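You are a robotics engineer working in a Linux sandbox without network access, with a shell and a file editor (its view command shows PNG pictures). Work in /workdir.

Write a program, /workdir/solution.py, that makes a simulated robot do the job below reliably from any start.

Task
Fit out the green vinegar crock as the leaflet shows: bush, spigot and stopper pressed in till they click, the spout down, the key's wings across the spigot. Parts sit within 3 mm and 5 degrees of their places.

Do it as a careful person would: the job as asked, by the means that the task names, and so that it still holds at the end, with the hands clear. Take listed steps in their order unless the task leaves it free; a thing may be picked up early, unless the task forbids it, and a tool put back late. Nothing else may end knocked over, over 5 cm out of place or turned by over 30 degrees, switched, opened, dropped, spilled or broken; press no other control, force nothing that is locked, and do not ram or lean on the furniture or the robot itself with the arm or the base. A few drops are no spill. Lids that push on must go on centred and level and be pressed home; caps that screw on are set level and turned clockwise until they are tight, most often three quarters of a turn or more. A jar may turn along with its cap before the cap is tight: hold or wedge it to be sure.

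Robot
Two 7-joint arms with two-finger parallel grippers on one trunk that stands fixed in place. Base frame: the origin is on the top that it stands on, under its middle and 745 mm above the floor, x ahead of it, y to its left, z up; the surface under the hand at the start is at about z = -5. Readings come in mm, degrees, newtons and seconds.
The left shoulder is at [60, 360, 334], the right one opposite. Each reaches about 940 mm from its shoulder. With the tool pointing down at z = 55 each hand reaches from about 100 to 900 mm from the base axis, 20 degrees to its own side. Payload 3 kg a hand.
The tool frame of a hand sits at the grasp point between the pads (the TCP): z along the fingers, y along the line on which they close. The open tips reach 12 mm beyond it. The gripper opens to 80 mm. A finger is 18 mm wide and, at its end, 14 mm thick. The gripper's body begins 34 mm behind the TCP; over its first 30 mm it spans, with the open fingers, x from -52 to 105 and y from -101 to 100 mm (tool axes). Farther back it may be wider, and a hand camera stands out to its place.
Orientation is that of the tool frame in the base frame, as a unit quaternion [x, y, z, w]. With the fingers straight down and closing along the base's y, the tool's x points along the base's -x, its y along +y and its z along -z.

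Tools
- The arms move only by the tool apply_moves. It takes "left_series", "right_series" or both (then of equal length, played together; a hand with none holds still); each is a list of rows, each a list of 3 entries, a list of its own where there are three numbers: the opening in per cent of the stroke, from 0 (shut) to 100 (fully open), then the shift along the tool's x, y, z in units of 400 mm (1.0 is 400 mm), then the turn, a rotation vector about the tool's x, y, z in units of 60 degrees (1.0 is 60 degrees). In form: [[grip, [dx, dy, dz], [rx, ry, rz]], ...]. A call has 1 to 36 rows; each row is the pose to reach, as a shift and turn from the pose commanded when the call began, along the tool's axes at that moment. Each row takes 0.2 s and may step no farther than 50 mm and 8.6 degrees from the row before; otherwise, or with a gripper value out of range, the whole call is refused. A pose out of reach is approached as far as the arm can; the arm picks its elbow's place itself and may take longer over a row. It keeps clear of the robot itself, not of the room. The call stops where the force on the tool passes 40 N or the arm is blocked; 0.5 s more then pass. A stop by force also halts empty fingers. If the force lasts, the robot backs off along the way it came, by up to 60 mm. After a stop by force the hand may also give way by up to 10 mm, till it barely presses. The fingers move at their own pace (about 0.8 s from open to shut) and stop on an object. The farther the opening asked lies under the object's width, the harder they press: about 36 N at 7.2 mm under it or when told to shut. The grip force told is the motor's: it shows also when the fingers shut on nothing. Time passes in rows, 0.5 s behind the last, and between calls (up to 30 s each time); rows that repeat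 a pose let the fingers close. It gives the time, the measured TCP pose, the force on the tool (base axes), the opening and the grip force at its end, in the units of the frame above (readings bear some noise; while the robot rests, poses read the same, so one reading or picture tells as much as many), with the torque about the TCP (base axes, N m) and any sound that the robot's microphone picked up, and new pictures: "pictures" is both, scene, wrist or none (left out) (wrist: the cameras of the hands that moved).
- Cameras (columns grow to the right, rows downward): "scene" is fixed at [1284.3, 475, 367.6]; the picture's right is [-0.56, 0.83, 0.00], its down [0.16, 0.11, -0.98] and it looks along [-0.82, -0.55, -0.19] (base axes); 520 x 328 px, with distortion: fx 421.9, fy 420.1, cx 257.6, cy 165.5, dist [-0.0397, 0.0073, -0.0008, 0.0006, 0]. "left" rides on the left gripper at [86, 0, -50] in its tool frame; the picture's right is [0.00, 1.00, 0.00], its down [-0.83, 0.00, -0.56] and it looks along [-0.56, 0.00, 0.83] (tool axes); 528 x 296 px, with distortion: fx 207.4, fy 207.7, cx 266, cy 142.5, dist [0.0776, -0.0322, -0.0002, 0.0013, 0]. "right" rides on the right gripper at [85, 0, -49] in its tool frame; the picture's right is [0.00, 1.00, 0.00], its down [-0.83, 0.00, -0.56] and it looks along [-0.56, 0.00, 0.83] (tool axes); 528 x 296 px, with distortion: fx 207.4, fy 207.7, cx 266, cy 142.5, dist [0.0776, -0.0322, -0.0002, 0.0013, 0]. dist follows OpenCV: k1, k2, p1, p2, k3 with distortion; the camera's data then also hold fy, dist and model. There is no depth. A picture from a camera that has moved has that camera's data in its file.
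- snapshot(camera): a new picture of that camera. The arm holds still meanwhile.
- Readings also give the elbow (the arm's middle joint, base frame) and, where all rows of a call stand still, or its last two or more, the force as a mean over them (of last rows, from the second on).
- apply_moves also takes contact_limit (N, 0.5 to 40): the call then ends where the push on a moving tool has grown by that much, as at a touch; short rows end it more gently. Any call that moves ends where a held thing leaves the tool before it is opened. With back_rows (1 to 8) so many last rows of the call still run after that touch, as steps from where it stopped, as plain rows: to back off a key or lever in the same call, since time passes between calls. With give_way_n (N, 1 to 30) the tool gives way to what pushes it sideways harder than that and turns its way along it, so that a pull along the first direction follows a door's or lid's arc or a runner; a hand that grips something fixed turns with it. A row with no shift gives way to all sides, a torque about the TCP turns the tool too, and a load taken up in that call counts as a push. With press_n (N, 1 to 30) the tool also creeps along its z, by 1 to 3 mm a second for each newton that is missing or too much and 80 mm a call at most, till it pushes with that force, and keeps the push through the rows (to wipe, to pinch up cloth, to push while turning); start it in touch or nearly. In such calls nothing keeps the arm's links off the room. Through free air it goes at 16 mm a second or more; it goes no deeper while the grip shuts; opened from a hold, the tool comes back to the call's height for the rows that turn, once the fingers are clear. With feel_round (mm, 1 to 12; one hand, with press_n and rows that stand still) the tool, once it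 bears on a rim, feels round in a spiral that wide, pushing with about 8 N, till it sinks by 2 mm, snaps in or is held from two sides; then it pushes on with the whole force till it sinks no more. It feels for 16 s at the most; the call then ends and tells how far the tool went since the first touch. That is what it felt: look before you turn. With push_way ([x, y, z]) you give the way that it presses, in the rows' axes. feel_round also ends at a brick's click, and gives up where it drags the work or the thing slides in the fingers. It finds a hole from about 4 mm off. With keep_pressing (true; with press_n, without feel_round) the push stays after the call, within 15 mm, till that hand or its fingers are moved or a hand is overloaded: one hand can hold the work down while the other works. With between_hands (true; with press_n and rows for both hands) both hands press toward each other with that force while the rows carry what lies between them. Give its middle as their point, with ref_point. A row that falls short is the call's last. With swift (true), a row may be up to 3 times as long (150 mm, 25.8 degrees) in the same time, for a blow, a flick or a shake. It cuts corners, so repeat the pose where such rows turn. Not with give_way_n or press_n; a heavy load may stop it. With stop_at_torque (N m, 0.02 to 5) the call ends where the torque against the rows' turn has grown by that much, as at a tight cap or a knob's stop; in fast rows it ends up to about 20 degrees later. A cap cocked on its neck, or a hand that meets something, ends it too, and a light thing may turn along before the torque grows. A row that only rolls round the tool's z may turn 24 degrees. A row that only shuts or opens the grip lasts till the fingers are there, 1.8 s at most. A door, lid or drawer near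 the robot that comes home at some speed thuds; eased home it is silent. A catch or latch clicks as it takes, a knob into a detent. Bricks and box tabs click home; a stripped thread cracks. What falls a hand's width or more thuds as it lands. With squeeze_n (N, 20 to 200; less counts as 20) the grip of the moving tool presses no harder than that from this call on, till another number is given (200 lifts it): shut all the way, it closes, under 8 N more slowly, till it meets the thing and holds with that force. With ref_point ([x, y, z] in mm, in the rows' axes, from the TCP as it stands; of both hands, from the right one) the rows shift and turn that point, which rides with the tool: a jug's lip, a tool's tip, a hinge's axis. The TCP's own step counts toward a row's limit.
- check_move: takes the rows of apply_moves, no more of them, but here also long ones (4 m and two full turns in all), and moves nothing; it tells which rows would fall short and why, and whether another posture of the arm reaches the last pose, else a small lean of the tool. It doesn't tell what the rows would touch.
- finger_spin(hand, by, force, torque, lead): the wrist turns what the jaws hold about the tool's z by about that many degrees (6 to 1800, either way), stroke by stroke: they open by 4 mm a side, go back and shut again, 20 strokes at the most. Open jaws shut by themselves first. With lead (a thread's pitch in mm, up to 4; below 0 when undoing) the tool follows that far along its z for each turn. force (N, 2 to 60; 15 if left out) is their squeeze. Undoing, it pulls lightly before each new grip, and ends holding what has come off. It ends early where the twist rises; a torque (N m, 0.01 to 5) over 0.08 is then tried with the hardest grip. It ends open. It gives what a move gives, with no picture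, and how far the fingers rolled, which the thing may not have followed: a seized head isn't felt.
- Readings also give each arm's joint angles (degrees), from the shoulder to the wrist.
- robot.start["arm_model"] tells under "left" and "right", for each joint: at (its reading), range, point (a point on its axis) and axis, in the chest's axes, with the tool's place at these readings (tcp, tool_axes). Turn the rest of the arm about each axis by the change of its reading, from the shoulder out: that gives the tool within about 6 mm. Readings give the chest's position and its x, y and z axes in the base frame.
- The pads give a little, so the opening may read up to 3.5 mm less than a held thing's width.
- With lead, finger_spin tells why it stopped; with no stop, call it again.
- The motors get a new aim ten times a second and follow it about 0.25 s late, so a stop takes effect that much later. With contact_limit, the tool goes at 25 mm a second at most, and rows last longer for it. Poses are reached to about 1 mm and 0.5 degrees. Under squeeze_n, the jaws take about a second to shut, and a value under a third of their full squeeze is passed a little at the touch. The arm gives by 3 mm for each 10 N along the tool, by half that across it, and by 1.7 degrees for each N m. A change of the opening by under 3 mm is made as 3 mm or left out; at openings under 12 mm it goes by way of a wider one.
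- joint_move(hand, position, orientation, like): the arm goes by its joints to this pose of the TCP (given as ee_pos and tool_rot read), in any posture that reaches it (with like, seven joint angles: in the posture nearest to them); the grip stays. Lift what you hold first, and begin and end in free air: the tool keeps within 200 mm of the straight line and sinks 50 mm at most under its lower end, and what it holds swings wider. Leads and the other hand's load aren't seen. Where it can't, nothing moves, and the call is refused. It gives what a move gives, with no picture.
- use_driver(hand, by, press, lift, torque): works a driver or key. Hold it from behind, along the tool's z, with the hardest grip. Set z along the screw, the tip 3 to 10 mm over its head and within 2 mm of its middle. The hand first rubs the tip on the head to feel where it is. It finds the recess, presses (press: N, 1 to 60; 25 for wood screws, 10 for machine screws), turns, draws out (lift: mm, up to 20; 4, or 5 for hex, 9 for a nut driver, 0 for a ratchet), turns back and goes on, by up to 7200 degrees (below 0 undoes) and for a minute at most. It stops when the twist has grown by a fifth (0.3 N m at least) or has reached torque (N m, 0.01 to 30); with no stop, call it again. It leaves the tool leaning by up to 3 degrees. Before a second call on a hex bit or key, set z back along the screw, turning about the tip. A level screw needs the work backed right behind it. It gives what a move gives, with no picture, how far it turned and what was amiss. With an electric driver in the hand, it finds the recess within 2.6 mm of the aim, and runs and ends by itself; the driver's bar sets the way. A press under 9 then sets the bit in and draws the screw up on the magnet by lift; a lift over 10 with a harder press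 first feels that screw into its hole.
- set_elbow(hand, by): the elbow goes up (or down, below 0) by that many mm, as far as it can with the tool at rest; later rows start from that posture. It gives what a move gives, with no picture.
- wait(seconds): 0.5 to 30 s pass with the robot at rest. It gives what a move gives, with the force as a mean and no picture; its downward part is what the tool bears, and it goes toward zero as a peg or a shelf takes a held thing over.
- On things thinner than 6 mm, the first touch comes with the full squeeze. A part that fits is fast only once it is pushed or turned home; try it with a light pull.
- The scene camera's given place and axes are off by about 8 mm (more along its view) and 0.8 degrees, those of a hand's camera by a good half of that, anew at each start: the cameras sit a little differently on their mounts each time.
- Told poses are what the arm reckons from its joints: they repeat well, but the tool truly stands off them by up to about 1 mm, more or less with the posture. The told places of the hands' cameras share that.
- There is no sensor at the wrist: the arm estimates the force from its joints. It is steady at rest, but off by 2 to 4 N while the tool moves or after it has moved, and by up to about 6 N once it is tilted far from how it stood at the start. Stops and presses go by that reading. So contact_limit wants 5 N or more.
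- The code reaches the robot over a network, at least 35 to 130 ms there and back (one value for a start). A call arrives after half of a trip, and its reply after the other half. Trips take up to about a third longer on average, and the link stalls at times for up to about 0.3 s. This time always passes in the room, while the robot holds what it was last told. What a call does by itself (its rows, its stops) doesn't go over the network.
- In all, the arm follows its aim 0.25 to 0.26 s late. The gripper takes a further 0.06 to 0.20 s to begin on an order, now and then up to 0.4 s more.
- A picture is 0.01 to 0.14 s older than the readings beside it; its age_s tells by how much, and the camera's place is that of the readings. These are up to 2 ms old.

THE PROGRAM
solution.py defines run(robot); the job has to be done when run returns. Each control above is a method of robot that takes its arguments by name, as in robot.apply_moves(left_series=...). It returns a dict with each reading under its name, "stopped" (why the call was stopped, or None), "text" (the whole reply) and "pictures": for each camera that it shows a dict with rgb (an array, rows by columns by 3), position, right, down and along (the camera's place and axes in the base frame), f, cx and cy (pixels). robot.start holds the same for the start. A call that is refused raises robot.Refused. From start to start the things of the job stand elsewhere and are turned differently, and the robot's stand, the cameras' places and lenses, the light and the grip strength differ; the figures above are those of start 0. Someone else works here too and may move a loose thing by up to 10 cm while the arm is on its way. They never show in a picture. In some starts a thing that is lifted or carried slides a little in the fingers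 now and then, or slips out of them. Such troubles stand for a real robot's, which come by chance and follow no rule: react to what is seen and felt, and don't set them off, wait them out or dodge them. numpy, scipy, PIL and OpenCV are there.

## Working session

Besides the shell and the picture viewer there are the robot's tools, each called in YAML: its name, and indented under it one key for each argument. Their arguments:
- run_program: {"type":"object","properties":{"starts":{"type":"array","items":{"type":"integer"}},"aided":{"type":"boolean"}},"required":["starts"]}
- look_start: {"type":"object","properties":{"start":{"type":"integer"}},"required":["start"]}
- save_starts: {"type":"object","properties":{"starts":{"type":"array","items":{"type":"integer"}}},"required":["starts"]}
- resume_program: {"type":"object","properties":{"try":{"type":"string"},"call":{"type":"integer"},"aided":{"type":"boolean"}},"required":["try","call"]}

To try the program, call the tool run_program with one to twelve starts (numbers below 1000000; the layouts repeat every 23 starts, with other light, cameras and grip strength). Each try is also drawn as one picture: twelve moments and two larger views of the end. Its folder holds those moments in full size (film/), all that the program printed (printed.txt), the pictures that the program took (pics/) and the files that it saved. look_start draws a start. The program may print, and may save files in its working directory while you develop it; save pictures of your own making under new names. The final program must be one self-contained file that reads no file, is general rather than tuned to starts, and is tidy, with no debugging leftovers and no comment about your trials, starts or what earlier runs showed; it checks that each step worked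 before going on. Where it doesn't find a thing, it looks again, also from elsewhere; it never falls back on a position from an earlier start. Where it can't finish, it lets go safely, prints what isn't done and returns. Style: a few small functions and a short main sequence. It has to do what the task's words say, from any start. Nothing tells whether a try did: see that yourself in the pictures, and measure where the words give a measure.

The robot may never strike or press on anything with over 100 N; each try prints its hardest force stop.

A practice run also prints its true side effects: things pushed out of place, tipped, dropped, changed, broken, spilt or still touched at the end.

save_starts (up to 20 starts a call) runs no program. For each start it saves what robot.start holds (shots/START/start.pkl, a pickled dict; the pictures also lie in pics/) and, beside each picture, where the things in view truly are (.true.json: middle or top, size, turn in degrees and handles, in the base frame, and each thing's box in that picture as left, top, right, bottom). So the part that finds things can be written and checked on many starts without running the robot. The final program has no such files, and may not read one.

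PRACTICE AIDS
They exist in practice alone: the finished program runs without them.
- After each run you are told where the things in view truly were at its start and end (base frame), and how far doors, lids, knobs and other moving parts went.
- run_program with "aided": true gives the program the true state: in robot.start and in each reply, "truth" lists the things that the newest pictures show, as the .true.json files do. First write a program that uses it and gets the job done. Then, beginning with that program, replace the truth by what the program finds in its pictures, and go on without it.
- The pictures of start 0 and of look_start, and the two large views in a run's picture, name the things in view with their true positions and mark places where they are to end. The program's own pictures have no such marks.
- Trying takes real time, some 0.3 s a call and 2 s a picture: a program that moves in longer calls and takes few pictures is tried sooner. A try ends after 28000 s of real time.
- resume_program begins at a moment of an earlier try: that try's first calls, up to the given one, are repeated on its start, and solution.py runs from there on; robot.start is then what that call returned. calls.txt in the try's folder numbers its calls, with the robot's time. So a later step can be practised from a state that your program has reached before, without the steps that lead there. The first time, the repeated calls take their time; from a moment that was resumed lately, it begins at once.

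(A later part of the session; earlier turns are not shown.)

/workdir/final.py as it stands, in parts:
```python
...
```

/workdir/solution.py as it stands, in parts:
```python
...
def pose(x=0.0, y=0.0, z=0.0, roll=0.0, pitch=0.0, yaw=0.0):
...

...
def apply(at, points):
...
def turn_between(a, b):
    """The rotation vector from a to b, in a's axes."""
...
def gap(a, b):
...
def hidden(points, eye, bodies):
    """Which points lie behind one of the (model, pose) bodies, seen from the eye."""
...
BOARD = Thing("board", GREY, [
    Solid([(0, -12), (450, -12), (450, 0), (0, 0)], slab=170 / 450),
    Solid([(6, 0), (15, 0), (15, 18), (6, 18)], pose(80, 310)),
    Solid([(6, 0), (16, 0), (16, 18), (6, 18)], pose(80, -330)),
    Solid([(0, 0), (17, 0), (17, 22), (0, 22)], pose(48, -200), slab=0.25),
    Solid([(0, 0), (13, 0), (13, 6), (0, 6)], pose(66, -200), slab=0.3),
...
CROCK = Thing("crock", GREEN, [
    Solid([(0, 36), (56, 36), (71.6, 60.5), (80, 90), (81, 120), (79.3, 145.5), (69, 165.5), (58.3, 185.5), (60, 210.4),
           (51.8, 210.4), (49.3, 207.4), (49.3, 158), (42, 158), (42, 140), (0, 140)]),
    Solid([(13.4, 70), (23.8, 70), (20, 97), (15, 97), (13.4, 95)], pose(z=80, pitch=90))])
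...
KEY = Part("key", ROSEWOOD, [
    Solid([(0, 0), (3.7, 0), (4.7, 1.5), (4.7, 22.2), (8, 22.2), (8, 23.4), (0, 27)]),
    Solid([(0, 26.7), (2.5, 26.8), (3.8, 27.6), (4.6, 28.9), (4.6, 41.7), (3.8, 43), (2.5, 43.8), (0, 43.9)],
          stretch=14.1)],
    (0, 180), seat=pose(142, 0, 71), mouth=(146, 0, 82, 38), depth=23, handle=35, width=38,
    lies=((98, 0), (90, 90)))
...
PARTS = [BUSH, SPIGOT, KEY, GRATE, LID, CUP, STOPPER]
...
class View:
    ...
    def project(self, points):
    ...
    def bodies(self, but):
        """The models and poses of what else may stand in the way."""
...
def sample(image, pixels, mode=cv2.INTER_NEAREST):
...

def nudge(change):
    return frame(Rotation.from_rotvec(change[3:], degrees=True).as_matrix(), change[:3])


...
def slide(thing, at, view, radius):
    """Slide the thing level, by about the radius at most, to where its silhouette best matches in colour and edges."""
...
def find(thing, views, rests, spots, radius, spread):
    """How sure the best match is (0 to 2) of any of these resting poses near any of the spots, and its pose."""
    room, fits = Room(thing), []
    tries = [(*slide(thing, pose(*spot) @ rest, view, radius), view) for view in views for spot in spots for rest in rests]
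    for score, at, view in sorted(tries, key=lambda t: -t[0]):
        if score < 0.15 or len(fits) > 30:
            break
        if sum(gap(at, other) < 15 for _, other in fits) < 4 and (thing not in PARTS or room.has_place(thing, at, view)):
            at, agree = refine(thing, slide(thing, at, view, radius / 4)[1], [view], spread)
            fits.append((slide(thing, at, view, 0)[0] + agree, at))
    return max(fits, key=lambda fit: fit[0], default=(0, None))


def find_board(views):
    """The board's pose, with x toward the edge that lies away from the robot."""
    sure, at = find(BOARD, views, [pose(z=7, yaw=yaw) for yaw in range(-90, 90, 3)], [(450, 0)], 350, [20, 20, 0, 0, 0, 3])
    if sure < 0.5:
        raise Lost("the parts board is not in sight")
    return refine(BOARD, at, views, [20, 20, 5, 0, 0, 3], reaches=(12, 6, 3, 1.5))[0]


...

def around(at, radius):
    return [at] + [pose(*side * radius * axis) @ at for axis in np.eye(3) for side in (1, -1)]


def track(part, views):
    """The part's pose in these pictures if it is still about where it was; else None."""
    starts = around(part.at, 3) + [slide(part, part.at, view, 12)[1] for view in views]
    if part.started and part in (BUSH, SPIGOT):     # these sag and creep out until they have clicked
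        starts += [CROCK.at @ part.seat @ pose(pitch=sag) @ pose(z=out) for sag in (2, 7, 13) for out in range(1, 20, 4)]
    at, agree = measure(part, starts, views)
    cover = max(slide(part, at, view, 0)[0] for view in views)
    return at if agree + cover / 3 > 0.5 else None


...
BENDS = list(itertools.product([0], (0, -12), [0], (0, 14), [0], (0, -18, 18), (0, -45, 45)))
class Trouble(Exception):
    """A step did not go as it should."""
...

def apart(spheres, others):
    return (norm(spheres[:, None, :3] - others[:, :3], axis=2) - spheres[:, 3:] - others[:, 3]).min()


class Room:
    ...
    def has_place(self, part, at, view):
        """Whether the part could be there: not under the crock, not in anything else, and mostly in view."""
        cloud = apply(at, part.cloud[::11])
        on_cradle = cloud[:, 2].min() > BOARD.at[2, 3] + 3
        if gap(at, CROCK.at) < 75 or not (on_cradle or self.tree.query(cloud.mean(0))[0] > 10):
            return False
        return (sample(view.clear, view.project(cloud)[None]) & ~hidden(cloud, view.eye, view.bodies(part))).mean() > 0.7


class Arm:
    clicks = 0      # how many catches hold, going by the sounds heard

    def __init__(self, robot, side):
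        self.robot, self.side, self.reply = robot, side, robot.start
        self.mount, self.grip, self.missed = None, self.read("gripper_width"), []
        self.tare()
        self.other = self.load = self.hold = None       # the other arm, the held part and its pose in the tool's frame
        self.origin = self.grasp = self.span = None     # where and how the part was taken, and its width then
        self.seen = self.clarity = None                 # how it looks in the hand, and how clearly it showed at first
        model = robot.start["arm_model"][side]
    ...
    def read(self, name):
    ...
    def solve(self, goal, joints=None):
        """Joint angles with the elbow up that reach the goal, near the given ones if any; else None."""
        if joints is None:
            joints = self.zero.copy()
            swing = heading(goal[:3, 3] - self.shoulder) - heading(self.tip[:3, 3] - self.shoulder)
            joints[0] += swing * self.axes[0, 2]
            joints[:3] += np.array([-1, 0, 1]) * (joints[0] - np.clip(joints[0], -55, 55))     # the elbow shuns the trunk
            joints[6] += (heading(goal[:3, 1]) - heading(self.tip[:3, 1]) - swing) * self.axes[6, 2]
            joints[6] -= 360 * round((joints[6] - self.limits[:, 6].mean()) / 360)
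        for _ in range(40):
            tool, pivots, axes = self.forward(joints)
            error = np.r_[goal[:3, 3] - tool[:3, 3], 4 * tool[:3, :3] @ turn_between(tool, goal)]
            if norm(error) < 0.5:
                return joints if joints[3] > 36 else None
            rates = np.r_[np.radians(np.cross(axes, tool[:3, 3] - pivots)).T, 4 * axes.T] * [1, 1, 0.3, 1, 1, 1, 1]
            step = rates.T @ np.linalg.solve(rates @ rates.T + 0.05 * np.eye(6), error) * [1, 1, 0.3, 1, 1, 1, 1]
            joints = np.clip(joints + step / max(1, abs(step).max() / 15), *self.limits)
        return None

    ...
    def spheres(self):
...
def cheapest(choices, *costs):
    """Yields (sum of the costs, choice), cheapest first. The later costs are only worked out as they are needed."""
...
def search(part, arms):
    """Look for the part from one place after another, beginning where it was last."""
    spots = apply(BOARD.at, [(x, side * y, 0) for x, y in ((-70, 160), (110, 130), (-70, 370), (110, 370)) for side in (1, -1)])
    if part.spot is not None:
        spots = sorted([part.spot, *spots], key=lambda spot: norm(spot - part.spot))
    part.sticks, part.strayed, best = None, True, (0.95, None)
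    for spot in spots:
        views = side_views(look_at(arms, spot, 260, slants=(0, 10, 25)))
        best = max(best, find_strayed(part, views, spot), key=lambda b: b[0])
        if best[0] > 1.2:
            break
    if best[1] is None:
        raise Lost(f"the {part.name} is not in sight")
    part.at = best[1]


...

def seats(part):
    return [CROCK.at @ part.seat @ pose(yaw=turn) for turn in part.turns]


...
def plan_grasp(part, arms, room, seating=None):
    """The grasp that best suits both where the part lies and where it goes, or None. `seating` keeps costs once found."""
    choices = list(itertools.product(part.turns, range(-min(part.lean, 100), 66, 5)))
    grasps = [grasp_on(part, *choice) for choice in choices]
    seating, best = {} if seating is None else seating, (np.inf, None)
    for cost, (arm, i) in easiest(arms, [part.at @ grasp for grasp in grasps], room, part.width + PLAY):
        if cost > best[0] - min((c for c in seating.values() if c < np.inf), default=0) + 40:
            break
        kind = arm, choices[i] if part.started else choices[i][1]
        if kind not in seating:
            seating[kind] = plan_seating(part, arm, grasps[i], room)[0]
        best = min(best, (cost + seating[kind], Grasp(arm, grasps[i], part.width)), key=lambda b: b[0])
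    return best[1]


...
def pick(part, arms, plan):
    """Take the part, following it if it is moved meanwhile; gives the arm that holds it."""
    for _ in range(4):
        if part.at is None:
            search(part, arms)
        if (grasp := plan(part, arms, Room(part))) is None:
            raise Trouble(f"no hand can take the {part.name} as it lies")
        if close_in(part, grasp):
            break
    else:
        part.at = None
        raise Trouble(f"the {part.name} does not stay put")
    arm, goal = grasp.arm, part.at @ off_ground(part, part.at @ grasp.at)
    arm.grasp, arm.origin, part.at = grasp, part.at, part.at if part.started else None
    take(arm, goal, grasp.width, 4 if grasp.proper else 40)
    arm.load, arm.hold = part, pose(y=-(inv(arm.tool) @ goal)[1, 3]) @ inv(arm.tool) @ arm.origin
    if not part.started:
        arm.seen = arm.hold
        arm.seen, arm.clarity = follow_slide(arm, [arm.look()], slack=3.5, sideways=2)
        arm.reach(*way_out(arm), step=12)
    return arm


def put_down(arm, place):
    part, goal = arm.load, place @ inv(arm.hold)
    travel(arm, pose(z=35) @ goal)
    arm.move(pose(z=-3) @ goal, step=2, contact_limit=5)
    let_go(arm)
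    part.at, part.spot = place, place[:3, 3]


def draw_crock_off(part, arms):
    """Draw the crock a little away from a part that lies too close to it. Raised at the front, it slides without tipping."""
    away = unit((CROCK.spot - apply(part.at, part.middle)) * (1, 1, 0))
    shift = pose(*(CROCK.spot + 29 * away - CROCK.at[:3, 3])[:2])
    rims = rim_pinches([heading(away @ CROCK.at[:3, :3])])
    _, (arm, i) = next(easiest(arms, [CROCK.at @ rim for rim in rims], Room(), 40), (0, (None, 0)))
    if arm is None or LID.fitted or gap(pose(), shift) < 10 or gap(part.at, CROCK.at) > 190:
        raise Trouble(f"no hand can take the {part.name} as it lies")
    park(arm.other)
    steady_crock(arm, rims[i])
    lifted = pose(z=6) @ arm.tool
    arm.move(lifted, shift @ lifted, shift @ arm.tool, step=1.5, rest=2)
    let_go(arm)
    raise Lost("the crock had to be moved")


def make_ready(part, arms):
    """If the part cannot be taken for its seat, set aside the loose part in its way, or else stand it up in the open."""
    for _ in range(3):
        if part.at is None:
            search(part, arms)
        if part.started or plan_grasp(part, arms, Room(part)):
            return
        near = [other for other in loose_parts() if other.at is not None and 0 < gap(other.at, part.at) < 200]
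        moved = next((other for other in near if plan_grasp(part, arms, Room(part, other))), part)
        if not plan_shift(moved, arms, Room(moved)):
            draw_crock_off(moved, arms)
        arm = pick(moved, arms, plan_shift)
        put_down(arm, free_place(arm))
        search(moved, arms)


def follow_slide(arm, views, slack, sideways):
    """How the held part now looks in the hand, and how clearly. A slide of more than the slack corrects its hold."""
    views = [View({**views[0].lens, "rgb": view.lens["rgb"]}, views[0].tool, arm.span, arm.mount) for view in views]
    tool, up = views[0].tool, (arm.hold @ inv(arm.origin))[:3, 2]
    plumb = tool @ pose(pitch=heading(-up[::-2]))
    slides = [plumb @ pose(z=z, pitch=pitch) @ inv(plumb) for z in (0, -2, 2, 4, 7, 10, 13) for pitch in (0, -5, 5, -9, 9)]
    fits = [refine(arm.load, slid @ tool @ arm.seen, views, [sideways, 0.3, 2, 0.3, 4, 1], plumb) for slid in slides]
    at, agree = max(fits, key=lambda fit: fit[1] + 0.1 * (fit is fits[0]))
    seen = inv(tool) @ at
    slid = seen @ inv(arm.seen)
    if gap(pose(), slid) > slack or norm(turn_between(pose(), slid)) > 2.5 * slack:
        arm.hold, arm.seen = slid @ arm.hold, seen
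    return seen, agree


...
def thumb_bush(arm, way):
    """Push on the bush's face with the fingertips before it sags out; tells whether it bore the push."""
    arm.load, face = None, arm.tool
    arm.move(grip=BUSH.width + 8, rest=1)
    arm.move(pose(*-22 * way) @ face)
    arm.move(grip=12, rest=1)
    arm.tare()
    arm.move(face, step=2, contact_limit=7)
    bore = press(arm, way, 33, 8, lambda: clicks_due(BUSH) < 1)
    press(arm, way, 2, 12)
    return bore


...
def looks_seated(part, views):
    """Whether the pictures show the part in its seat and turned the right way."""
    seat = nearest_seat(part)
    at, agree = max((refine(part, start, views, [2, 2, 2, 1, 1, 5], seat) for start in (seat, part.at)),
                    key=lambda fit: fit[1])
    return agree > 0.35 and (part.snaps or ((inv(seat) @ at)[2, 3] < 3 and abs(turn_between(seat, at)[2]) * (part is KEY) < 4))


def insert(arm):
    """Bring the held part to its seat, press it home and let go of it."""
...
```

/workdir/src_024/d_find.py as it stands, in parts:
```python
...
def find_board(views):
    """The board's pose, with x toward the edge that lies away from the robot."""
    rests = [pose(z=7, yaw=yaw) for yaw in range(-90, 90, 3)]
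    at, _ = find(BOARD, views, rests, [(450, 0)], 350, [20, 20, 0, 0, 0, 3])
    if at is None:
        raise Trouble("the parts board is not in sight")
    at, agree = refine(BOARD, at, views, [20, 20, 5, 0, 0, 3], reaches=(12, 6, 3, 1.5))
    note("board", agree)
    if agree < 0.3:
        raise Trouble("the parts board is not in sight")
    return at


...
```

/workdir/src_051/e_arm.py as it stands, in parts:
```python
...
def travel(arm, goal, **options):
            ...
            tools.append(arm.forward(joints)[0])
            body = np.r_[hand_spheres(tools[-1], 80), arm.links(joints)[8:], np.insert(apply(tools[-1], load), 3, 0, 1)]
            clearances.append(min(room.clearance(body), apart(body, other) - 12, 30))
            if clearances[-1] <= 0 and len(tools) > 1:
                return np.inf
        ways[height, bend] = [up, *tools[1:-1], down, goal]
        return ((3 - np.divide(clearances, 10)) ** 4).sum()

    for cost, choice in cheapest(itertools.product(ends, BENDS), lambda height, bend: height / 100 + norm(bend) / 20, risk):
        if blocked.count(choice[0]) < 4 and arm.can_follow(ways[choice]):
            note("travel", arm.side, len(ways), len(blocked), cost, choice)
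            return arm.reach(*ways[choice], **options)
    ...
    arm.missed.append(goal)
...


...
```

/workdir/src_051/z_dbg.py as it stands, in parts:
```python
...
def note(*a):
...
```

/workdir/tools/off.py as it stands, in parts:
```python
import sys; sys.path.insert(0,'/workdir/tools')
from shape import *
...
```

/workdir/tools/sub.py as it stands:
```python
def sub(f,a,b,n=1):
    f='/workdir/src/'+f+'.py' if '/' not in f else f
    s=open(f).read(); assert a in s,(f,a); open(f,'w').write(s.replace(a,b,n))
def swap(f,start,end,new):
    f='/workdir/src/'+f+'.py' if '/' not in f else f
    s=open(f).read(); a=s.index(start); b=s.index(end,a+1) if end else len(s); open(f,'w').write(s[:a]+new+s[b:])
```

```bash
cd /workdir && cat > /tmp/ed4.py <<'EOF'
import sys; sys.path.insert(0,'/workdir/tools')
from sub import *
import glob
def anysub(a,b):
    fs=[f for f in glob.glob('/workdir/src/[a-f]_*.py') if a in open(f).read()]
    assert len(fs)==1,(a,fs); sub(fs[0],a,b)
anysub('''    tries = [(*slide(thing, pose(*spot) @ rest, view, radius), view) for view in views for spot in spots for rest in rests]
''','''    tries = [(*slide(thing, pose(*spot) @ rest, view, radius), view)
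             for view, spot, rest in itertools.product(views, spots, rests)]
''')
anysub('''        if sum(gap(at, other) < 15 for _, other in fits) < 4 and (thing not in PARTS or room.has_place(thing, at, view)):
''','''        fresh = sum(gap(at, other) < 15 for _, other in fits) < 4
        if fresh and (thing not in PARTS or room.has_place(thing, at, view)):
''')
anysub('''    sure, at = find(BOARD, views, [pose(z=7, yaw=yaw) for yaw in range(-90, 90, 3)], [(450, 0)], 350, [20, 20, 0, 0, 0, 3])
''','''    rests = [pose(z=7, yaw=yaw) for yaw in range(-90, 90, 3)]
    sure, at = find(BOARD, views, rests, [(450, 0)], 350, [20, 20, 0, 0, 0, 3])     # anywhere within the arms' reach
''')
anysub('''        starts += [CROCK.at @ part.seat @ pose(pitch=sag) @ pose(z=out) for sag in (2, 7, 13) for out in range(1, 20, 4)]
''','''        starts += [CROCK.at @ part.seat @ pose(pitch=sag) @ pose(z=out)
                   for sag in (2, 7, 13) for out in range(1, 20, 4)]
''')
anysub('''        return (sample(view.clear, view.project(cloud)[None]) & ~hidden(cloud, view.eye, view.bodies(part))).mean() > 0.7
''','''        in_view = sample(view.clear, view.project(cloud)[None]) & ~hidden(cloud, view.eye, view.bodies(part))
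        return in_view.mean() > 0.7
''')
anysub('''            joints[:3] += np.array([-1, 0, 1]) * (joints[0] - np.clip(joints[0], -55, 55))     # the elbow shuns the trunk
''','''            excess = joints[0] - np.clip(joints[0], -55, 55)      # keeps the elbow off the trunk
            joints[:3] += (-excess, 0, excess)
''')
anysub('''    for cost, choice in cheapest(itertools.product(ends, BENDS), lambda height, bend: height / 100 + norm(bend) / 20, risk):
''','''    def detour(height, bend):
        return height / 100 + norm(bend) / 20

    for cost, choice in cheapest(itertools.product(ends, BENDS), detour, risk):
''')
anysub('''    spots = apply(BOARD.at, [(x, side * y, 0) for x, y in ((-70, 160), (110, 130), (-70, 370), (110, 370)) for side in (1, -1)])
''','''    half_board = (-70, 160), (110, 130), (-70, 370), (110, 370)
    spots = apply(BOARD.at, [(x, side * y, 0) for x, y in half_board for side in (1, -1)])
''')
anysub('''The grasp that best suits both where the part lies and where it goes, or None. `seating` keeps costs once found.''',
       '''The grasp that best suits where the part lies and where it goes, or None. `seating` keeps costs once found.''')
anysub('''Draw the crock a little away from a part that lies too close to it. Raised at the front, it slides without tipping.''',
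       '''Draw the crock a little away from a part too close to it. Raised at the front, it slides without tipping.''')
anysub('''If the part cannot be taken for its seat, set aside the loose part in its way, or else stand it up in the open.''',
       '''If the part cannot be taken for its seat, set aside the part in its way, or else stand it up in the open.''')
anysub('''    slides = [plumb @ pose(z=z, pitch=pitch) @ inv(plumb) for z in (0, -2, 2, 4, 7, 10, 13) for pitch in (0, -5, 5, -9, 9)]
''','''    slides = [plumb @ pose(z=z, pitch=pitch) @ inv(plumb)
              for z in (0, -2, 2, 4, 7, 10, 13) for pitch in (0, -5, 5, -9, 9)]
''')
anysub('''    return agree > 0.35 and (part.snaps or ((inv(seat) @ at)[2, 3] < 3 and abs(turn_between(seat, at)[2]) * (part is KEY) < 4))
''','''    deep = part.snaps or (inv(seat) @ at)[2, 3] < 3
    return agree > 0.35 and deep and (part is not KEY or abs(turn_between(seat, at)[2]) < 4)
''')
anysub('''def seats(part):
''','''def seats(part):
    """The poses in which the part would sit right."""
''')
anysub('''def around(at, radius):
''','''def around(at, radius):
    """The pose and its six neighbours at that distance."""
''')
anysub('''def apart(spheres, others):
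''','''def apart(spheres, others):
    """The least distance between two sets of (x, y, z, radius) spheres."""
''')
anysub('''class Arm:
''','''class Arm:
    """One arm with its hand, its camera and what it holds."""
''')
anysub('''def nudge(change):
''','''def nudge(change):
    """The pose for a shift and a rotation vector."""
''')
anysub('''def put_down(arm, place):
''','''def put_down(arm, place):
    """Lower the held part onto the place till it touches, and let go."""
''')
anysub('''    """Push on the bush's face with the fingertips before it sags out; tells whether it bore the push."""
''','''    """Push on the bush's face with the fingertips, quickly, before it sags out; tells whether it bore the push."""
''')
anysub('''        raise Trouble(f"no hand can take the {part.name} as it lies")
        note("plan"''','''        raise Trouble(f"the {part.name} cannot be taken for its seat as it lies")
        note("plan"''')
EOF
python3 /tmp/ed4.py && python3 final.py && python3 -m py_compile solution.py && sed -n '1,22p;1215,1300p' solution.py && grep -nE "open\(|note|check\(|truth|pickle|start [0-9]|trial" solution.py
```

```text
"""Fit out the vinegar crock: bush, spigot, key, grate, lid, filling cup and stopper, in the leaflet's order.

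Every thing has a solid model. Its pose is found by fitting the model's edges to the pictures of the hand
cameras. Lengths are in mm, angles in degrees, poses are 4 x 4 matrices.
"""
import heapq
import itertools
import random
from dataclasses import dataclass
from functools import cached_property

import cv2
import numpy as np
from numpy.linalg import inv, norm
from scipy.spatial import cKDTree
from scipy.spatial.transform import Rotation


# ---------------------------------------------------------------- poses

def pose(x=0.0, y=0.0, z=0.0, roll=0.0, pitch=0.0, yaw=0.0):
    return frame(Rotation.from_euler("xyz", [roll, pitch, yaw], degrees=True).as_matrix(), [x, y, z])
def withdraw(arm):
    """Draw the held part back from its seat and give up this attempt."""
    part = arm.load
    part.at = part.sticks = None
    back = pose(*seats(part)[0][:3, 2] * (part.depth + 10 - short(arm))) @ arm.tool
    arm.move(back, pose(z=35) @ back, step=6)
    raise Askew(f"the {part.name} did not go into its hole")


def enter(arm, seat):
    """Bring the held part into the mouth of its seat, feeling for the hole if it lands on the rim."""
    part, goal, way = arm.load, seat @ inv(arm.hold), -seat[:3, 2]
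    arm.reach(pose(*-way * (part.depth + 5)) @ goal, step=12, within=0.8)
    arm.tare()
    Arm.clicks += min(0, clicks_due(part) - part.snaps)     # its own catch cannot hold yet
    arm.move(pose(*way * 3) @ goal, step=2.5, contact_limit=7)
    bears = press(arm, way, 9, short(arm) + 7)
    if short(arm) > part.depth - 5:
        arm.move(rest=8, press_n=8, feel_round=4, push_way=(way @ goal[:3, :3]).tolist())
        bears = press(arm, way, 9, short(arm) + 7)
    if not bears or short(arm) > (19 if part is KEY else 5):     # only the key is tight all the way in
        withdraw(arm)
    part.at, part.sticks = arm.tool @ arm.hold, inv(CROCK.at) @ arm.tool @ arm.hold


def clicks_due(part):
    """How many of the catches up to this part's have not been heard to take, or have popped open since."""
    return sum(other.snaps for other in PARTS[:PARTS.index(part) + 1]) - Arm.clicks


def thumb_bush(arm, way):
    """Push on the bush's face with the fingertips, quickly, before it sags out; tells whether it bore the push."""
    arm.load, face = None, arm.tool
    arm.move(grip=BUSH.width + 8, rest=1)
    arm.move(pose(*-22 * way) @ face)
    arm.move(grip=12, rest=1)
    arm.tare()
    arm.move(face, step=2, contact_limit=7)
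    bore = press(arm, way, 33, 8, lambda: clicks_due(BUSH) < 1)
    press(arm, way, 2, 12)
    return bore


def press_home(arm, steadied, again):
    """Push the held part in, firmly if the crock is steady; tells whether it clicked or bore the push in its seat."""
    part, way = arm.load, -seats(arm.load)[0][:3, 2]
    force = 9 if part is GRATE or (part in TAP and not steadied) else 33 if part.snaps else 20
    limit = 2.5 if part is BUSH else short(arm) + 7     # cork may slide in the pinch
    bore = press(arm, way, force, limit, lambda: part.snaps and clicks_due(part) < 1)
    press(arm, way, 2, 12)
    proud = 0 if part.snaps and clicks_due(part) < 1 else max(short(arm), 0)
    part.at = pose(*way * (short(arm) - proud)) @ arm.tool @ arm.hold
    part.sticks = inv(CROCK.at) @ part.at
    if part is BUSH and clicks_due(part) > 0:
        bore = steadied and thumb_bush(arm, way)
    elif not bore and not again:
        withdraw(arm)
    home = bore and proud < (3 if part.snaps else 2.3 if again else 1.5)
    if home and again and part.snaps:       # what again bears the whole force in its seat has clicked unheard
        Arm.clicks += clicks_due(part)
    return home


def count_as(part, fitted):
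    """Count the part as a piece of the crock, or else as sitting loosely in its seat."""
    part.fitted, part.at, part.sticks = (True, None, None) if fitted else (False, seats(part)[0], part.seat)
    CROCK.model[2:] = [Solid(solid.profile, other.seat @ solid.at, solid.slab, solid.stretch)
                       for other in PARTS if other.fitted for solid in other.model]


def looks_seated(part, views):
    """Whether the pictures show the part in its seat and turned the right way."""
    seat = nearest_seat(part)
    at, agree = max((refine(part, start, views, [2, 2, 2, 1, 1, 5], seat) for start in (seat, part.at)),
                    key=lambda fit: fit[1])
    deep = part.snaps or (inv(seat) @ at)[2, 3] < 3
    return agree > 0.35 and deep and (part is not KEY or abs(turn_between(seat, at)[2]) < 4)


def insert(arm):
    """Bring the held part to its seat, press it home and let go of it."""
    part, again = arm.load, arm.load.started
    _, turn, rim = plan_seating(part, arm, inv(arm.hold), Room(part))
    if turn is None:
        raise Trouble(f"the hands have no room to fit the {part.name}")
    if not again:
```

```bash
cd /workdir && cp solution.py final_v1.py && cp -r src src_v1
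```

```text
(no output)
```

run_program:
  starts: [73,74,75,76,77,78,79,80,81,82,83,84]

```text
start 73: the program ran to its end; ended at 791 s after 452 calls; force stops 0; side effects: none; picture: runs/052_start73/film.png
truly, at the start (base frame, mm): spigot key middle [558.0, 337.0, 27.0], turned -153.0 degrees; round wooden grate middle [136.0, -98.0, 31.0], turned 59.0 degrees; stoneware lid middle [684.0, 281.0, 25.0], turned -135.0 degrees; filling cup middle [210.0, -184.0, 37.0], turned -34.0 degrees; cork bush middle [333.0, -154.0, 27.0], turned 42.0 degrees; boxwood spigot middle [644.0, 113.0, 33.0], turned 42.0 degrees; knobbed stopper middle [452.0, 223.0, 23.0], turned -116.0 degrees; leaflet middle [392.0, 465.0, 125.0], turned 38.0 degrees; stoneware crock middle [403.0, 67.0, 110.0], turned 42.0 degrees; crock parts board middle [443.0, 22.0, 15.0], turned 42.0 degrees
truly, at the end (base frame, mm): spigot key middle [492.0, -31.0, 98.0], turned -137.0 degrees; stoneware lid middle [398.0, 74.0, 226.0], turned -3.0 degrees; filling cup middle [398.0, 73.0, 248.0], turned -66.0 degrees; cork bush middle [462.0, 3.0, 85.0], turned 42.0 degrees; boxwood spigot middle [487.0, -26.0, 81.0], turned 42.0 degrees; knobbed stopper middle [398.0, 73.0, 284.0], turned -134.0 degrees; leaflet middle [392.0, 465.0, 125.0], turned 38.0 degrees

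start 74: the program ran to its end; ended at 760 s after 438 calls; force stops 0; side effects: none; picture: runs/052_start74/film.png
truly, at the start (base frame, mm): spigot key middle [697.0, 156.0, 30.0], turned -12.0 degrees; round wooden grate middle [85.0, -100.0, 34.0], turned -154.0 degrees; stoneware lid middle [821.0, 194.0, 28.0], turned 132.0 degrees; filling cup middle [298.0, -307.0, 40.0], turned -143.0 degrees; cork bush middle [334.0, -159.0, 30.0], turned 39.0 degrees; boxwood spigot middle [658.0, 93.0, 37.0], turned 39.0 degrees; knobbed stopper middle [549.0, 156.0, 26.0], turned 49.0 degrees; stoneware crock middle [415.0, 59.0, 113.0], turned 39.0 degrees; leaflet middle [476.0, 470.0, 128.0], turned 49.0 degrees; crock parts board middle [453.0, 12.0, 18.0], turned 39.0 degrees
truly, at the end (base frame, mm): spigot key middle [498.0, -45.0, 102.0], turned -141.0 degrees; stoneware lid middle [409.0, 66.0, 229.0], turned -69.0 degrees; filling cup middle [409.0, 66.0, 251.0], turned -164.0 degrees; cork bush middle [470.0, -10.0, 88.0], turned 39.0 degrees; boxwood spigot middle [493.0, -39.0, 84.0], turned 39.0 degrees; knobbed stopper middle [409.0, 66.0, 287.0], turned 28.0 degrees; leaflet middle [476.0, 470.0, 128.0], turned 49.0 degrees

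start 75: the program ran to its end; ended at 818 s after 468 calls; force stops 0; side effects: none; picture: runs/052_start75/film.png
truly, at the start (base frame, mm): spigot key middle [607.0, 220.0, 30.0], turned -122.0 degrees; round wooden grate middle [304.0, -288.0, 34.0], turned 173.0 degrees; stoneware lid middle [674.0, 372.0, 28.0], turned -166.0 degrees; filling cup middle [113.0, -44.0, 40.0], turned -90.0 degrees; cork bush middle [332.0, -139.0, 30.0], turned 44.0 degrees; boxwood spigot middle [632.0, 139.0, 37.0], turned 44.0 degrees; knobbed stopper middle [516.0, 260.0, 26.0], turned -153.0 degrees; leaflet middle [396.0, 476.0, 129.0], turned 47.0 degrees; stoneware crock middle [393.0, 84.0, 113.0], turned 44.0 degrees; crock parts board middle [435.0, 41.0, 18.0], turned 44.0 degrees
truly, at the end (base frame, mm): spigot key middle [491.0, -12.0, 102.0], turned -134.0 degrees; stoneware lid middle [391.0, 89.0, 229.0], turned 149.0 degrees; filling cup middle [391.0, 88.0, 251.0], turned -89.0 degrees; cork bush middle [459.0, 20.0, 88.0], turned 45.0 degrees; boxwood spigot middle [485.0, -6.0, 85.0], turned 45.0 degrees; knobbed stopper middle [391.0, 88.0, 287.0], turned 132.0 degrees; leaflet middle [396.0, 476.0, 129.0], turned 47.0 degrees

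start 76: the program ran to its end; ended at 764 s after 420 calls; force stops 0; side effects: none; picture: runs/052_start76/film.png
truly, at the start (base frame, mm): spigot key middle [789.0, 246.0, 27.0], turned 175.0 degrees; round wooden grate middle [291.0, -349.0, 31.0], turned 26.0 degrees; stoneware lid middle [653.0, 318.0, 25.0], turned 150.0 degrees; filling cup middle [225.0, -100.0, 37.0], turned -56.0 degrees; cork bush middle [394.0, -166.0, 28.0], turned 56.0 degrees; boxwood spigot middle [633.0, 167.0, 34.0], turned 56.0 degrees; knobbed stopper middle [496.0, 269.0, 24.0], turned 13.0 degrees; stoneware crock middle [410.0, 65.0, 110.0], turned 56.0 degrees; leaflet middle [342.0, 426.0, 126.0], turned 53.0 degrees; crock parts board middle [460.0, 31.0, 16.0], turned 56.0 degrees
truly, at the end (base frame, mm): spigot key middle [519.0, -8.0, 99.0], turned 56.0 degrees; stoneware lid middle [401.0, 72.0, 226.0], turned -5.0 degrees; filling cup middle [401.0, 73.0, 248.0], turned 0.0 degrees; cork bush middle [481.0, 17.0, 85.0], turned 56.0 degrees; boxwood spigot middle [512.0, -4.0, 82.0], turned 56.0 degrees; knobbed stopper middle [401.0, 73.0, 285.0], turned 24.0 degrees; leaflet middle [342.0, 426.0, 126.0], turned 53.0 degrees
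truly, parts that move: brown carton left bottom flap turns from 90 (shut) to 0 (open) degrees: 0 at the start, 0 to 0 on the way, 0 at the end; brown carton front bottom flap turns from 90 (shut) to 0 (open) degrees: 0 at the start, 0 to 0 on the way, 0 at the end; brown carton back bottom flap turns from 90 (shut) to 0 (open) degrees: 0 at the start, 0 to 0 on the way, 0 at the end; brown carton right bottom flap turns from 90 (shut) to 0 (open) degrees: -0 at the start, -0 to -0 on the way, -0 at the end
key: the key slipped out of the fingers

start 77: the program ran to its end; ended at 823 s after 456 calls; force stops 0; side effects: none; picture: runs/052_start77/film.png
truly, at the start (base frame, mm): spigot key middle [658.0, 201.0, 31.0], turned -10.0 degrees; round wooden grate middle [135.0, -122.0, 35.0], turned -179.0 degrees; stoneware lid middle [605.0, 376.0, 29.0], turned -49.0 degrees; filling cup middle [223.0, -256.0, 41.0], turned 56.0 degrees; cork bush middle [330.0, -170.0, 31.0], turned 47.0 degrees; boxwood spigot middle [617.0, 124.0, 37.0], turned 47.0 degrees; knobbed stopper middle [425.0, 235.0, 27.0], turned 19.0 degrees; leaflet middle [428.0, 476.0, 129.0], turned 46.0 degrees; stoneware crock middle [381.0, 56.0, 114.0], turned 47.0 degrees
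truly, at the end (base frame, mm): spigot key middle [477.0, -33.0, 102.0], turned -133.0 degrees; stoneware lid middle [374.0, 65.0, 230.0], turned 28.0 degrees; filling cup middle [374.0, 64.0, 252.0], turned 11.0 degrees; cork bush middle [444.0, -2.0, 89.0], turned 47.0 degrees; boxwood spigot middle [471.0, -28.0, 85.0], turned 47.0 degrees; knobbed stopper middle [374.0, 64.0, 288.0], turned 69.0 degrees; leaflet middle [428.0, 476.0, 129.0], turned 46.0 degrees
truly, parts that move: brown carton left bottom flap turns from 90 (shut) to 0 (open) degrees: 0 at the start, 0 to 0 on the way, 0 at the end; brown carton front bottom flap turns from 90 (shut) to 0 (open) degrees: 0 at the start, 0 to 0 on the way, 0 at the end; brown carton back bottom flap turns from 90 (shut) to 0 (open) degrees: 0 at the start, 0 to 0 on the way, 0 at the end
spigot: the spigot slipped out of the fingers

start 78: the program ran to its end; ended at 891 s after 507 calls; force stops 0; side effects: none; picture: runs/052_start78/film.png
truly, at the start (base frame, mm): spigot key middle [446.0, 245.0, 28.0], turned 128.0 degrees; round wooden grate middle [569.0, -336.0, 32.0], turned -10.0 degrees; stoneware lid middle [522.0, 353.0, 26.0], turned -173.0 degrees; filling cup middle [238.0, -388.0, 38.0], turned 99.0 degrees; cork bush middle [491.0, -285.0, 28.0], turned 76.0 degrees; boxwood spigot middle [603.0, 109.0, 35.0], turned 76.0 degrees; knobbed stopper middle [474.0, 130.0, 25.0], turned -169.0 degrees; stoneware crock middle [427.0, -62.0, 111.0], turned 76.0 degrees; leaflet middle [245.0, 299.0, 127.0], turned 82.0 degrees; crock parts board middle [486.0, -77.0, 17.0], turned 76.0 degrees
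truly, at the end (base frame, mm): spigot key middle [558.0, -89.0, 100.0], turned 78.0 degrees; stoneware lid middle [418.0, -58.0, 227.0], turned -90.0 degrees; filling cup middle [418.0, -59.0, 249.0], turned 59.0 degrees; cork bush middle [514.0, -80.0, 86.0], turned 78.0 degrees; boxwood spigot middle [551.0, -88.0, 83.0], turned 78.0 degrees; knobbed stopper middle [418.0, -59.0, 286.0], turned -152.0 degrees
bush: the bush has turned in the fingers
bush: the hands have no room to fit the bush
bush: the hands have no room to fit the bush

start 79: the program ran to its end; ended at 844 s after 457 calls; force stops 0; side effects: none; picture: runs/052_start79/film.png
truly, at the start (base frame, mm): spigot key middle [462.0, 87.0, 28.0], turned 168.0 degrees; round wooden grate middle [434.0, -630.0, 32.0], turned -94.0 degrees; stoneware lid middle [488.0, 215.0, 26.0], turned -116.0 degrees; filling cup middle [583.0, -626.0, 38.0], turned -20.0 degrees; cork bush middle [564.0, -405.0, 28.0], turned 88.0 degrees; boxwood spigot middle [589.0, 4.0, 35.0], turned 88.0 degrees; knobbed stopper middle [386.0, -16.0, 24.0], turned -41.0 degrees; stoneware crock middle [454.0, -201.0, 111.0], turned 88.0 degrees; crock parts board middle [514.0, -203.0, 16.0], turned 88.0 degrees
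truly, at the end (base frame, mm): spigot key middle [585.0, -205.0, 100.0], turned -91.0 degrees; stoneware lid middle [442.0, -202.0, 227.0], turned 153.0 degrees; filling cup middle [442.0, -203.0, 249.0], turned -51.0 degrees; cork bush middle [540.0, -204.0, 86.0], turned 89.0 degrees; boxwood spigot middle [577.0, -205.0, 82.0], turned 89.0 degrees; knobbed stopper middle [442.0, -203.0, 285.0], turned 50.0 degrees

start 80: the program ran to its end; ended at 748 s after 433 calls; force stops 0; side effects: none; picture: runs/052_start80/film.png
truly, at the start (base frame, mm): spigot key middle [753.0, 121.0, 29.0], turned -146.0 degrees; round wooden grate middle [157.0, -192.0, 33.0], turned 124.0 degrees; stoneware lid middle [621.0, 311.0, 27.0], turned -124.0 degrees; filling cup middle [314.0, -225.0, 39.0], turned 156.0 degrees; cork bush middle [364.0, -174.0, 29.0], turned 45.0 degrees; boxwood spigot middle [660.0, 109.0, 36.0], turned 45.0 degrees; knobbed stopper middle [534.0, 227.0, 26.0], turned 85.0 degrees; leaflet middle [448.0, 423.0, 128.0], turned 46.0 degrees; stoneware crock middle [422.0, 50.0, 112.0], turned 45.0 degrees; crock parts board middle [465.0, 7.0, 18.0], turned 45.0 degrees
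truly, at the end (base frame, mm): spigot key middle [517.0, -43.0, 101.0], turned 46.0 degrees; stoneware lid middle [415.0, 58.0, 228.0], turned -48.0 degrees; filling cup middle [415.0, 58.0, 250.0], turned -158.0 degrees; cork bush middle [485.0, -11.0, 87.0], turned 45.0 degrees; boxwood spigot middle [511.0, -37.0, 84.0], turned 45.0 degrees; knobbed stopper middle [415.0, 58.0, 287.0], turned -20.0 degrees; leaflet middle [448.0, 423.0, 128.0], turned 46.0 degrees

start 81: the program ran to its end; ended at 1265 s after 651 calls; force stops 2, the hardest at 162 N; side effects: crock bush on the floor; crock spigot on the floor; crock key on the floor; crock broken; picture: runs/052_start81/film.png
truly, at the start (base frame, mm): spigot key middle [703.0, 177.0, 31.0], turned -99.0 degrees; round wooden grate middle [387.0, -326.0, 35.0], turned 119.0 degrees; stoneware lid middle [543.0, 241.0, 29.0], turned -104.0 degrees; filling cup middle [374.0, -453.0, 41.0], turned -17.0 degrees; cork bush middle [505.0, -266.0, 31.0], turned 78.0 degrees; boxwood spigot middle [599.0, 133.0, 38.0], turned 78.0 degrees; knobbed stopper middle [356.0, -159.0, 28.0], turned -39.0 degrees
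truly, at the end (base frame, mm): round wooden grate middle [414.0, -35.0, 181.0], turned 162.0 degrees; stoneware lid middle [548.0, 285.0, 29.0], turned 177.0 degrees; filling cup middle [374.0, -454.0, 41.0], turned -17.0 degrees; cork bush middle [1085.0, -378.0, -726.0], turned 72.0 degrees; boxwood spigot middle [1118.0, -395.0, -728.0], turned 78.0 degrees; knobbed stopper middle [356.0, -160.0, 28.0], turned -39.0 degrees
truly, parts that move: brown carton left bottom flap turns from 90 (shut) to 0 (open) degrees: 0 at the start, 0 to 0 on the way, 0 at the end; brown carton front bottom flap turns from 90 (shut) to 0 (open) degrees: 0 at the start, 0 to 0 on the way, 0 at the end; brown carton back bottom flap turns from 90 (shut) to 0 (open) degrees: 0 at the start, 0 to 0 on the way, 0 at the end
bush: the bush has turned in the fingers
spigot: the spigot slipped out of the fingers
lid: the lid did not go into its hole
lid: stopped in row 21 (left hand): the force on the tool passed its limit at 62 N (the readings are from after the stop); the commanded pose is now the measured one
lid: the lid has turned in the fingers
lid: the lid slipped out of the fingers
lid: the crock is not where it was
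lid: the crock is not in sight
lid: the crock is not in sight
lid: the crock is not in sight
lid: the crock is not in sight
lid: the crock is not in sight
lid: the crock is not in sight
lid: the crock is not in sight
Not fitted: lid, cup, stopper

start 82: the program ran to its end; ended at 842 s after 472 calls; force stops 1, the hardest at 60 N; side effects: none; picture: runs/052_start82/film.png
truly, at the start (base frame, mm): spigot key middle [710.0, 346.0, 34.0], turned 51.0 degrees; round wooden grate middle [521.0, -418.0, 38.0], turned -52.0 degrees; stoneware lid middle [503.0, 440.0, 32.0], turned 54.0 degrees; filling cup middle [307.0, -262.0, 44.0], turned 36.0 degrees; cork bush middle [539.0, -189.0, 34.0], turned 82.0 degrees; boxwood spigot middle [603.0, 216.0, 40.0], turned 82.0 degrees; knobbed stopper middle [388.0, 185.0, 30.0], turned -7.0 degrees; stoneware crock middle [450.0, 25.0, 117.0], turned 82.0 degrees; leaflet middle [252.0, 373.0, 132.0], turned 87.0 degrees; crock parts board middle [510.0, 17.0, 22.0], turned 82.0 degrees
truly, at the end (base frame, mm): spigot key middle [581.0, 6.0, 106.0], turned -97.0 degrees; stoneware lid middle [439.0, 26.0, 233.0], turned -135.0 degrees; filling cup middle [439.0, 25.0, 255.0], turned 42.0 degrees; cork bush middle [536.0, 12.0, 92.0], turned 82.0 degrees; boxwood spigot middle [573.0, 7.0, 88.0], turned 82.0 degrees; knobbed stopper middle [439.0, 25.0, 291.0], turned -15.0 degrees; leaflet middle [252.0, 373.0, 132.0], turned 87.0 degrees
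truly, parts that move: brown carton left bottom flap turns from 90 (shut) to 0 (open) degrees: 0 at the start, 0 to 0 on the way, 0 at the end; brown carton front bottom flap turns from 90 (shut) to 0 (open) degrees: 0 at the start, 0 to 0 on the way, 0 at the end; brown carton back bottom flap turns from 90 (shut) to 0 (open) degrees: 0 at the start, 0 to 0 on the way, 0 at the end

start 83: the program ran to its end; ended at 938 s after 516 calls; force stops 0; side effects: none; picture: runs/052_start83/film.png
truly, at the start (base frame, mm): spigot key middle [617.0, 66.0, 24.0], turned 9.0 degrees; round wooden grate middle [375.0, -595.0, 28.0], turned -46.0 degrees; stoneware lid middle [457.0, 185.0, 22.0], turned -23.0 degrees; filling cup middle [555.0, -628.0, 34.0], turned 18.0 degrees; cork bush middle [557.0, -399.0, 25.0], turned 89.0 degrees; boxwood spigot middle [577.0, 10.0, 31.0], turned 89.0 degrees; knobbed stopper middle [437.0, 32.0, 21.0], turned 152.0 degrees; stoneware crock middle [445.0, -197.0, 107.0], turned 89.0 degrees
truly, at the end (base frame, mm): spigot key middle [579.0, -198.0, 96.0], turned 90.0 degrees; stoneware lid middle [437.0, -197.0, 223.0], turned -54.0 degrees; filling cup middle [436.0, -198.0, 245.0], turned 38.0 degrees; cork bush middle [533.0, -198.0, 82.0], turned 89.0 degrees; boxwood spigot middle [570.0, -198.0, 79.0], turned 89.0 degrees; knobbed stopper middle [436.0, -198.0, 282.0], turned -28.0 degrees
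truly, parts that move: brown carton left bottom flap turns from 90 (shut) to 0 (open) degrees: 0 at the start, 0 to 0 on the way, 0 at the end; brown carton front bottom flap turns from 90 (shut) to 0 (open) degrees: 0 at the start, 0 to 0 on the way, 0 at the end; brown carton back bottom flap turns from 90 (shut) to 0 (open) degrees: 0 at the start, 0 to 0 on the way, 0 at the end
cup: the cup cannot be taken for its seat as it lies

start 84: the program ran to its end; ended at 862 s after 511 calls; force stops 0; side effects: none; picture: runs/052_start84/film.png
truly, at the start (base frame, mm): spigot key middle [736.0, 192.0, 30.0], turned 24.0 degrees; round wooden grate middle [320.0, -291.0, 34.0], turned -14.0 degrees; stoneware lid middle [516.0, 349.0, 28.0], turned -140.0 degrees; filling cup middle [443.0, -422.0, 40.0], turned -10.0 degrees; cork bush middle [510.0, -253.0, 30.0], turned 76.0 degrees; boxwood spigot middle [621.0, 142.0, 37.0], turned 75.0 degrees; knobbed stopper middle [430.0, 189.0, 27.0], turned -167.0 degrees; leaflet middle [250.0, 264.0, 129.0], turned 73.0 degrees; stoneware crock middle [446.0, -30.0, 113.0], turned 75.0 degrees; crock parts board middle [505.0, -45.0, 19.0], turned 75.0 degrees
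truly, at the end (base frame, mm): spigot key middle [576.0, -60.0, 102.0], turned -102.0 degrees; stoneware lid middle [437.0, -26.0, 229.0], turned -127.0 degrees; filling cup middle [436.0, -26.0, 251.0], turned 5.0 degrees; cork bush middle [531.0, -49.0, 88.0], turned 76.0 degrees; boxwood spigot middle [568.0, -58.0, 85.0], turned 76.0 degrees; knobbed stopper middle [436.0, -26.0, 288.0], turned -121.0 degrees
truly, parts that move: brown carton left bottom flap turns from 90 (shut) to 0 (open) degrees: 0 at the start, 0 to 0 on the way, 0 at the end; brown carton front bottom flap turns from 90 (shut) to 0 (open) degrees: 0 at the start, 0 to 0 on the way, 0 at the end; brown carton back bottom flap turns from 90 (shut) to 0 (open) degrees: 0 at the start, 0 to 0 on the way, 0 at the end; brown carton right bottom flap turns from 90 (shut) to 0 (open) degrees: -0 at the start, -0 to -0 on the way, -0 at the end
```

```bash
cd /workdir && ls runs | tail -15 && ls runs/052_start81 runs/052_start81/film && cat runs/052_start81/printed.txt && wc -l src/*.py
```

```text
051_start70
051_start71
051_start72
052_start73
052_start74
052_start75
052_start76
052_start77
052_start78
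052_start79
052_start80
052_start81
052_start82
052_start83
052_start84
runs/052_start81:
calls.txt
film
film.png
pics
printed.txt
solution.py

runs/052_start81/film:
00_0s.png
01_41s.png
02_97s.png
03_145s.png
04_204s.png
05_303s.png
06_397s.png
07_566s.png
08_786s.png
09_1023s.png
10_1137s.png
11_1265s.png
bush: the bush has turned in the fingers
spigot: the spigot slipped out of the fingers
lid: the lid did not go into its hole
lid: stopped in row 21 (left hand): the force on the tool passed its limit at 62 N (the readings are from after the stop); the commanded pose is now the measured one
lid: the lid has turned in the fingers
lid: the lid slipped out of the fingers
lid: the crock is not where it was
lid: the crock is not in sight
lid: the crock is not in sight
lid: the crock is not in sight
lid: the crock is not in sight
lid: the crock is not in sight
lid: the crock is not in sight
lid: the crock is not in sight
Not fitted: lid, cup, stopper
  128 src/a_geom.py
  104 src/b_models.py
  149 src/c_view.py
  148 src/d_find.py
  324 src/e_arm.py
  562 src/f_task.py
   17 src/y_truth.py
   40 src/z_dbg.py
 1472 total
```

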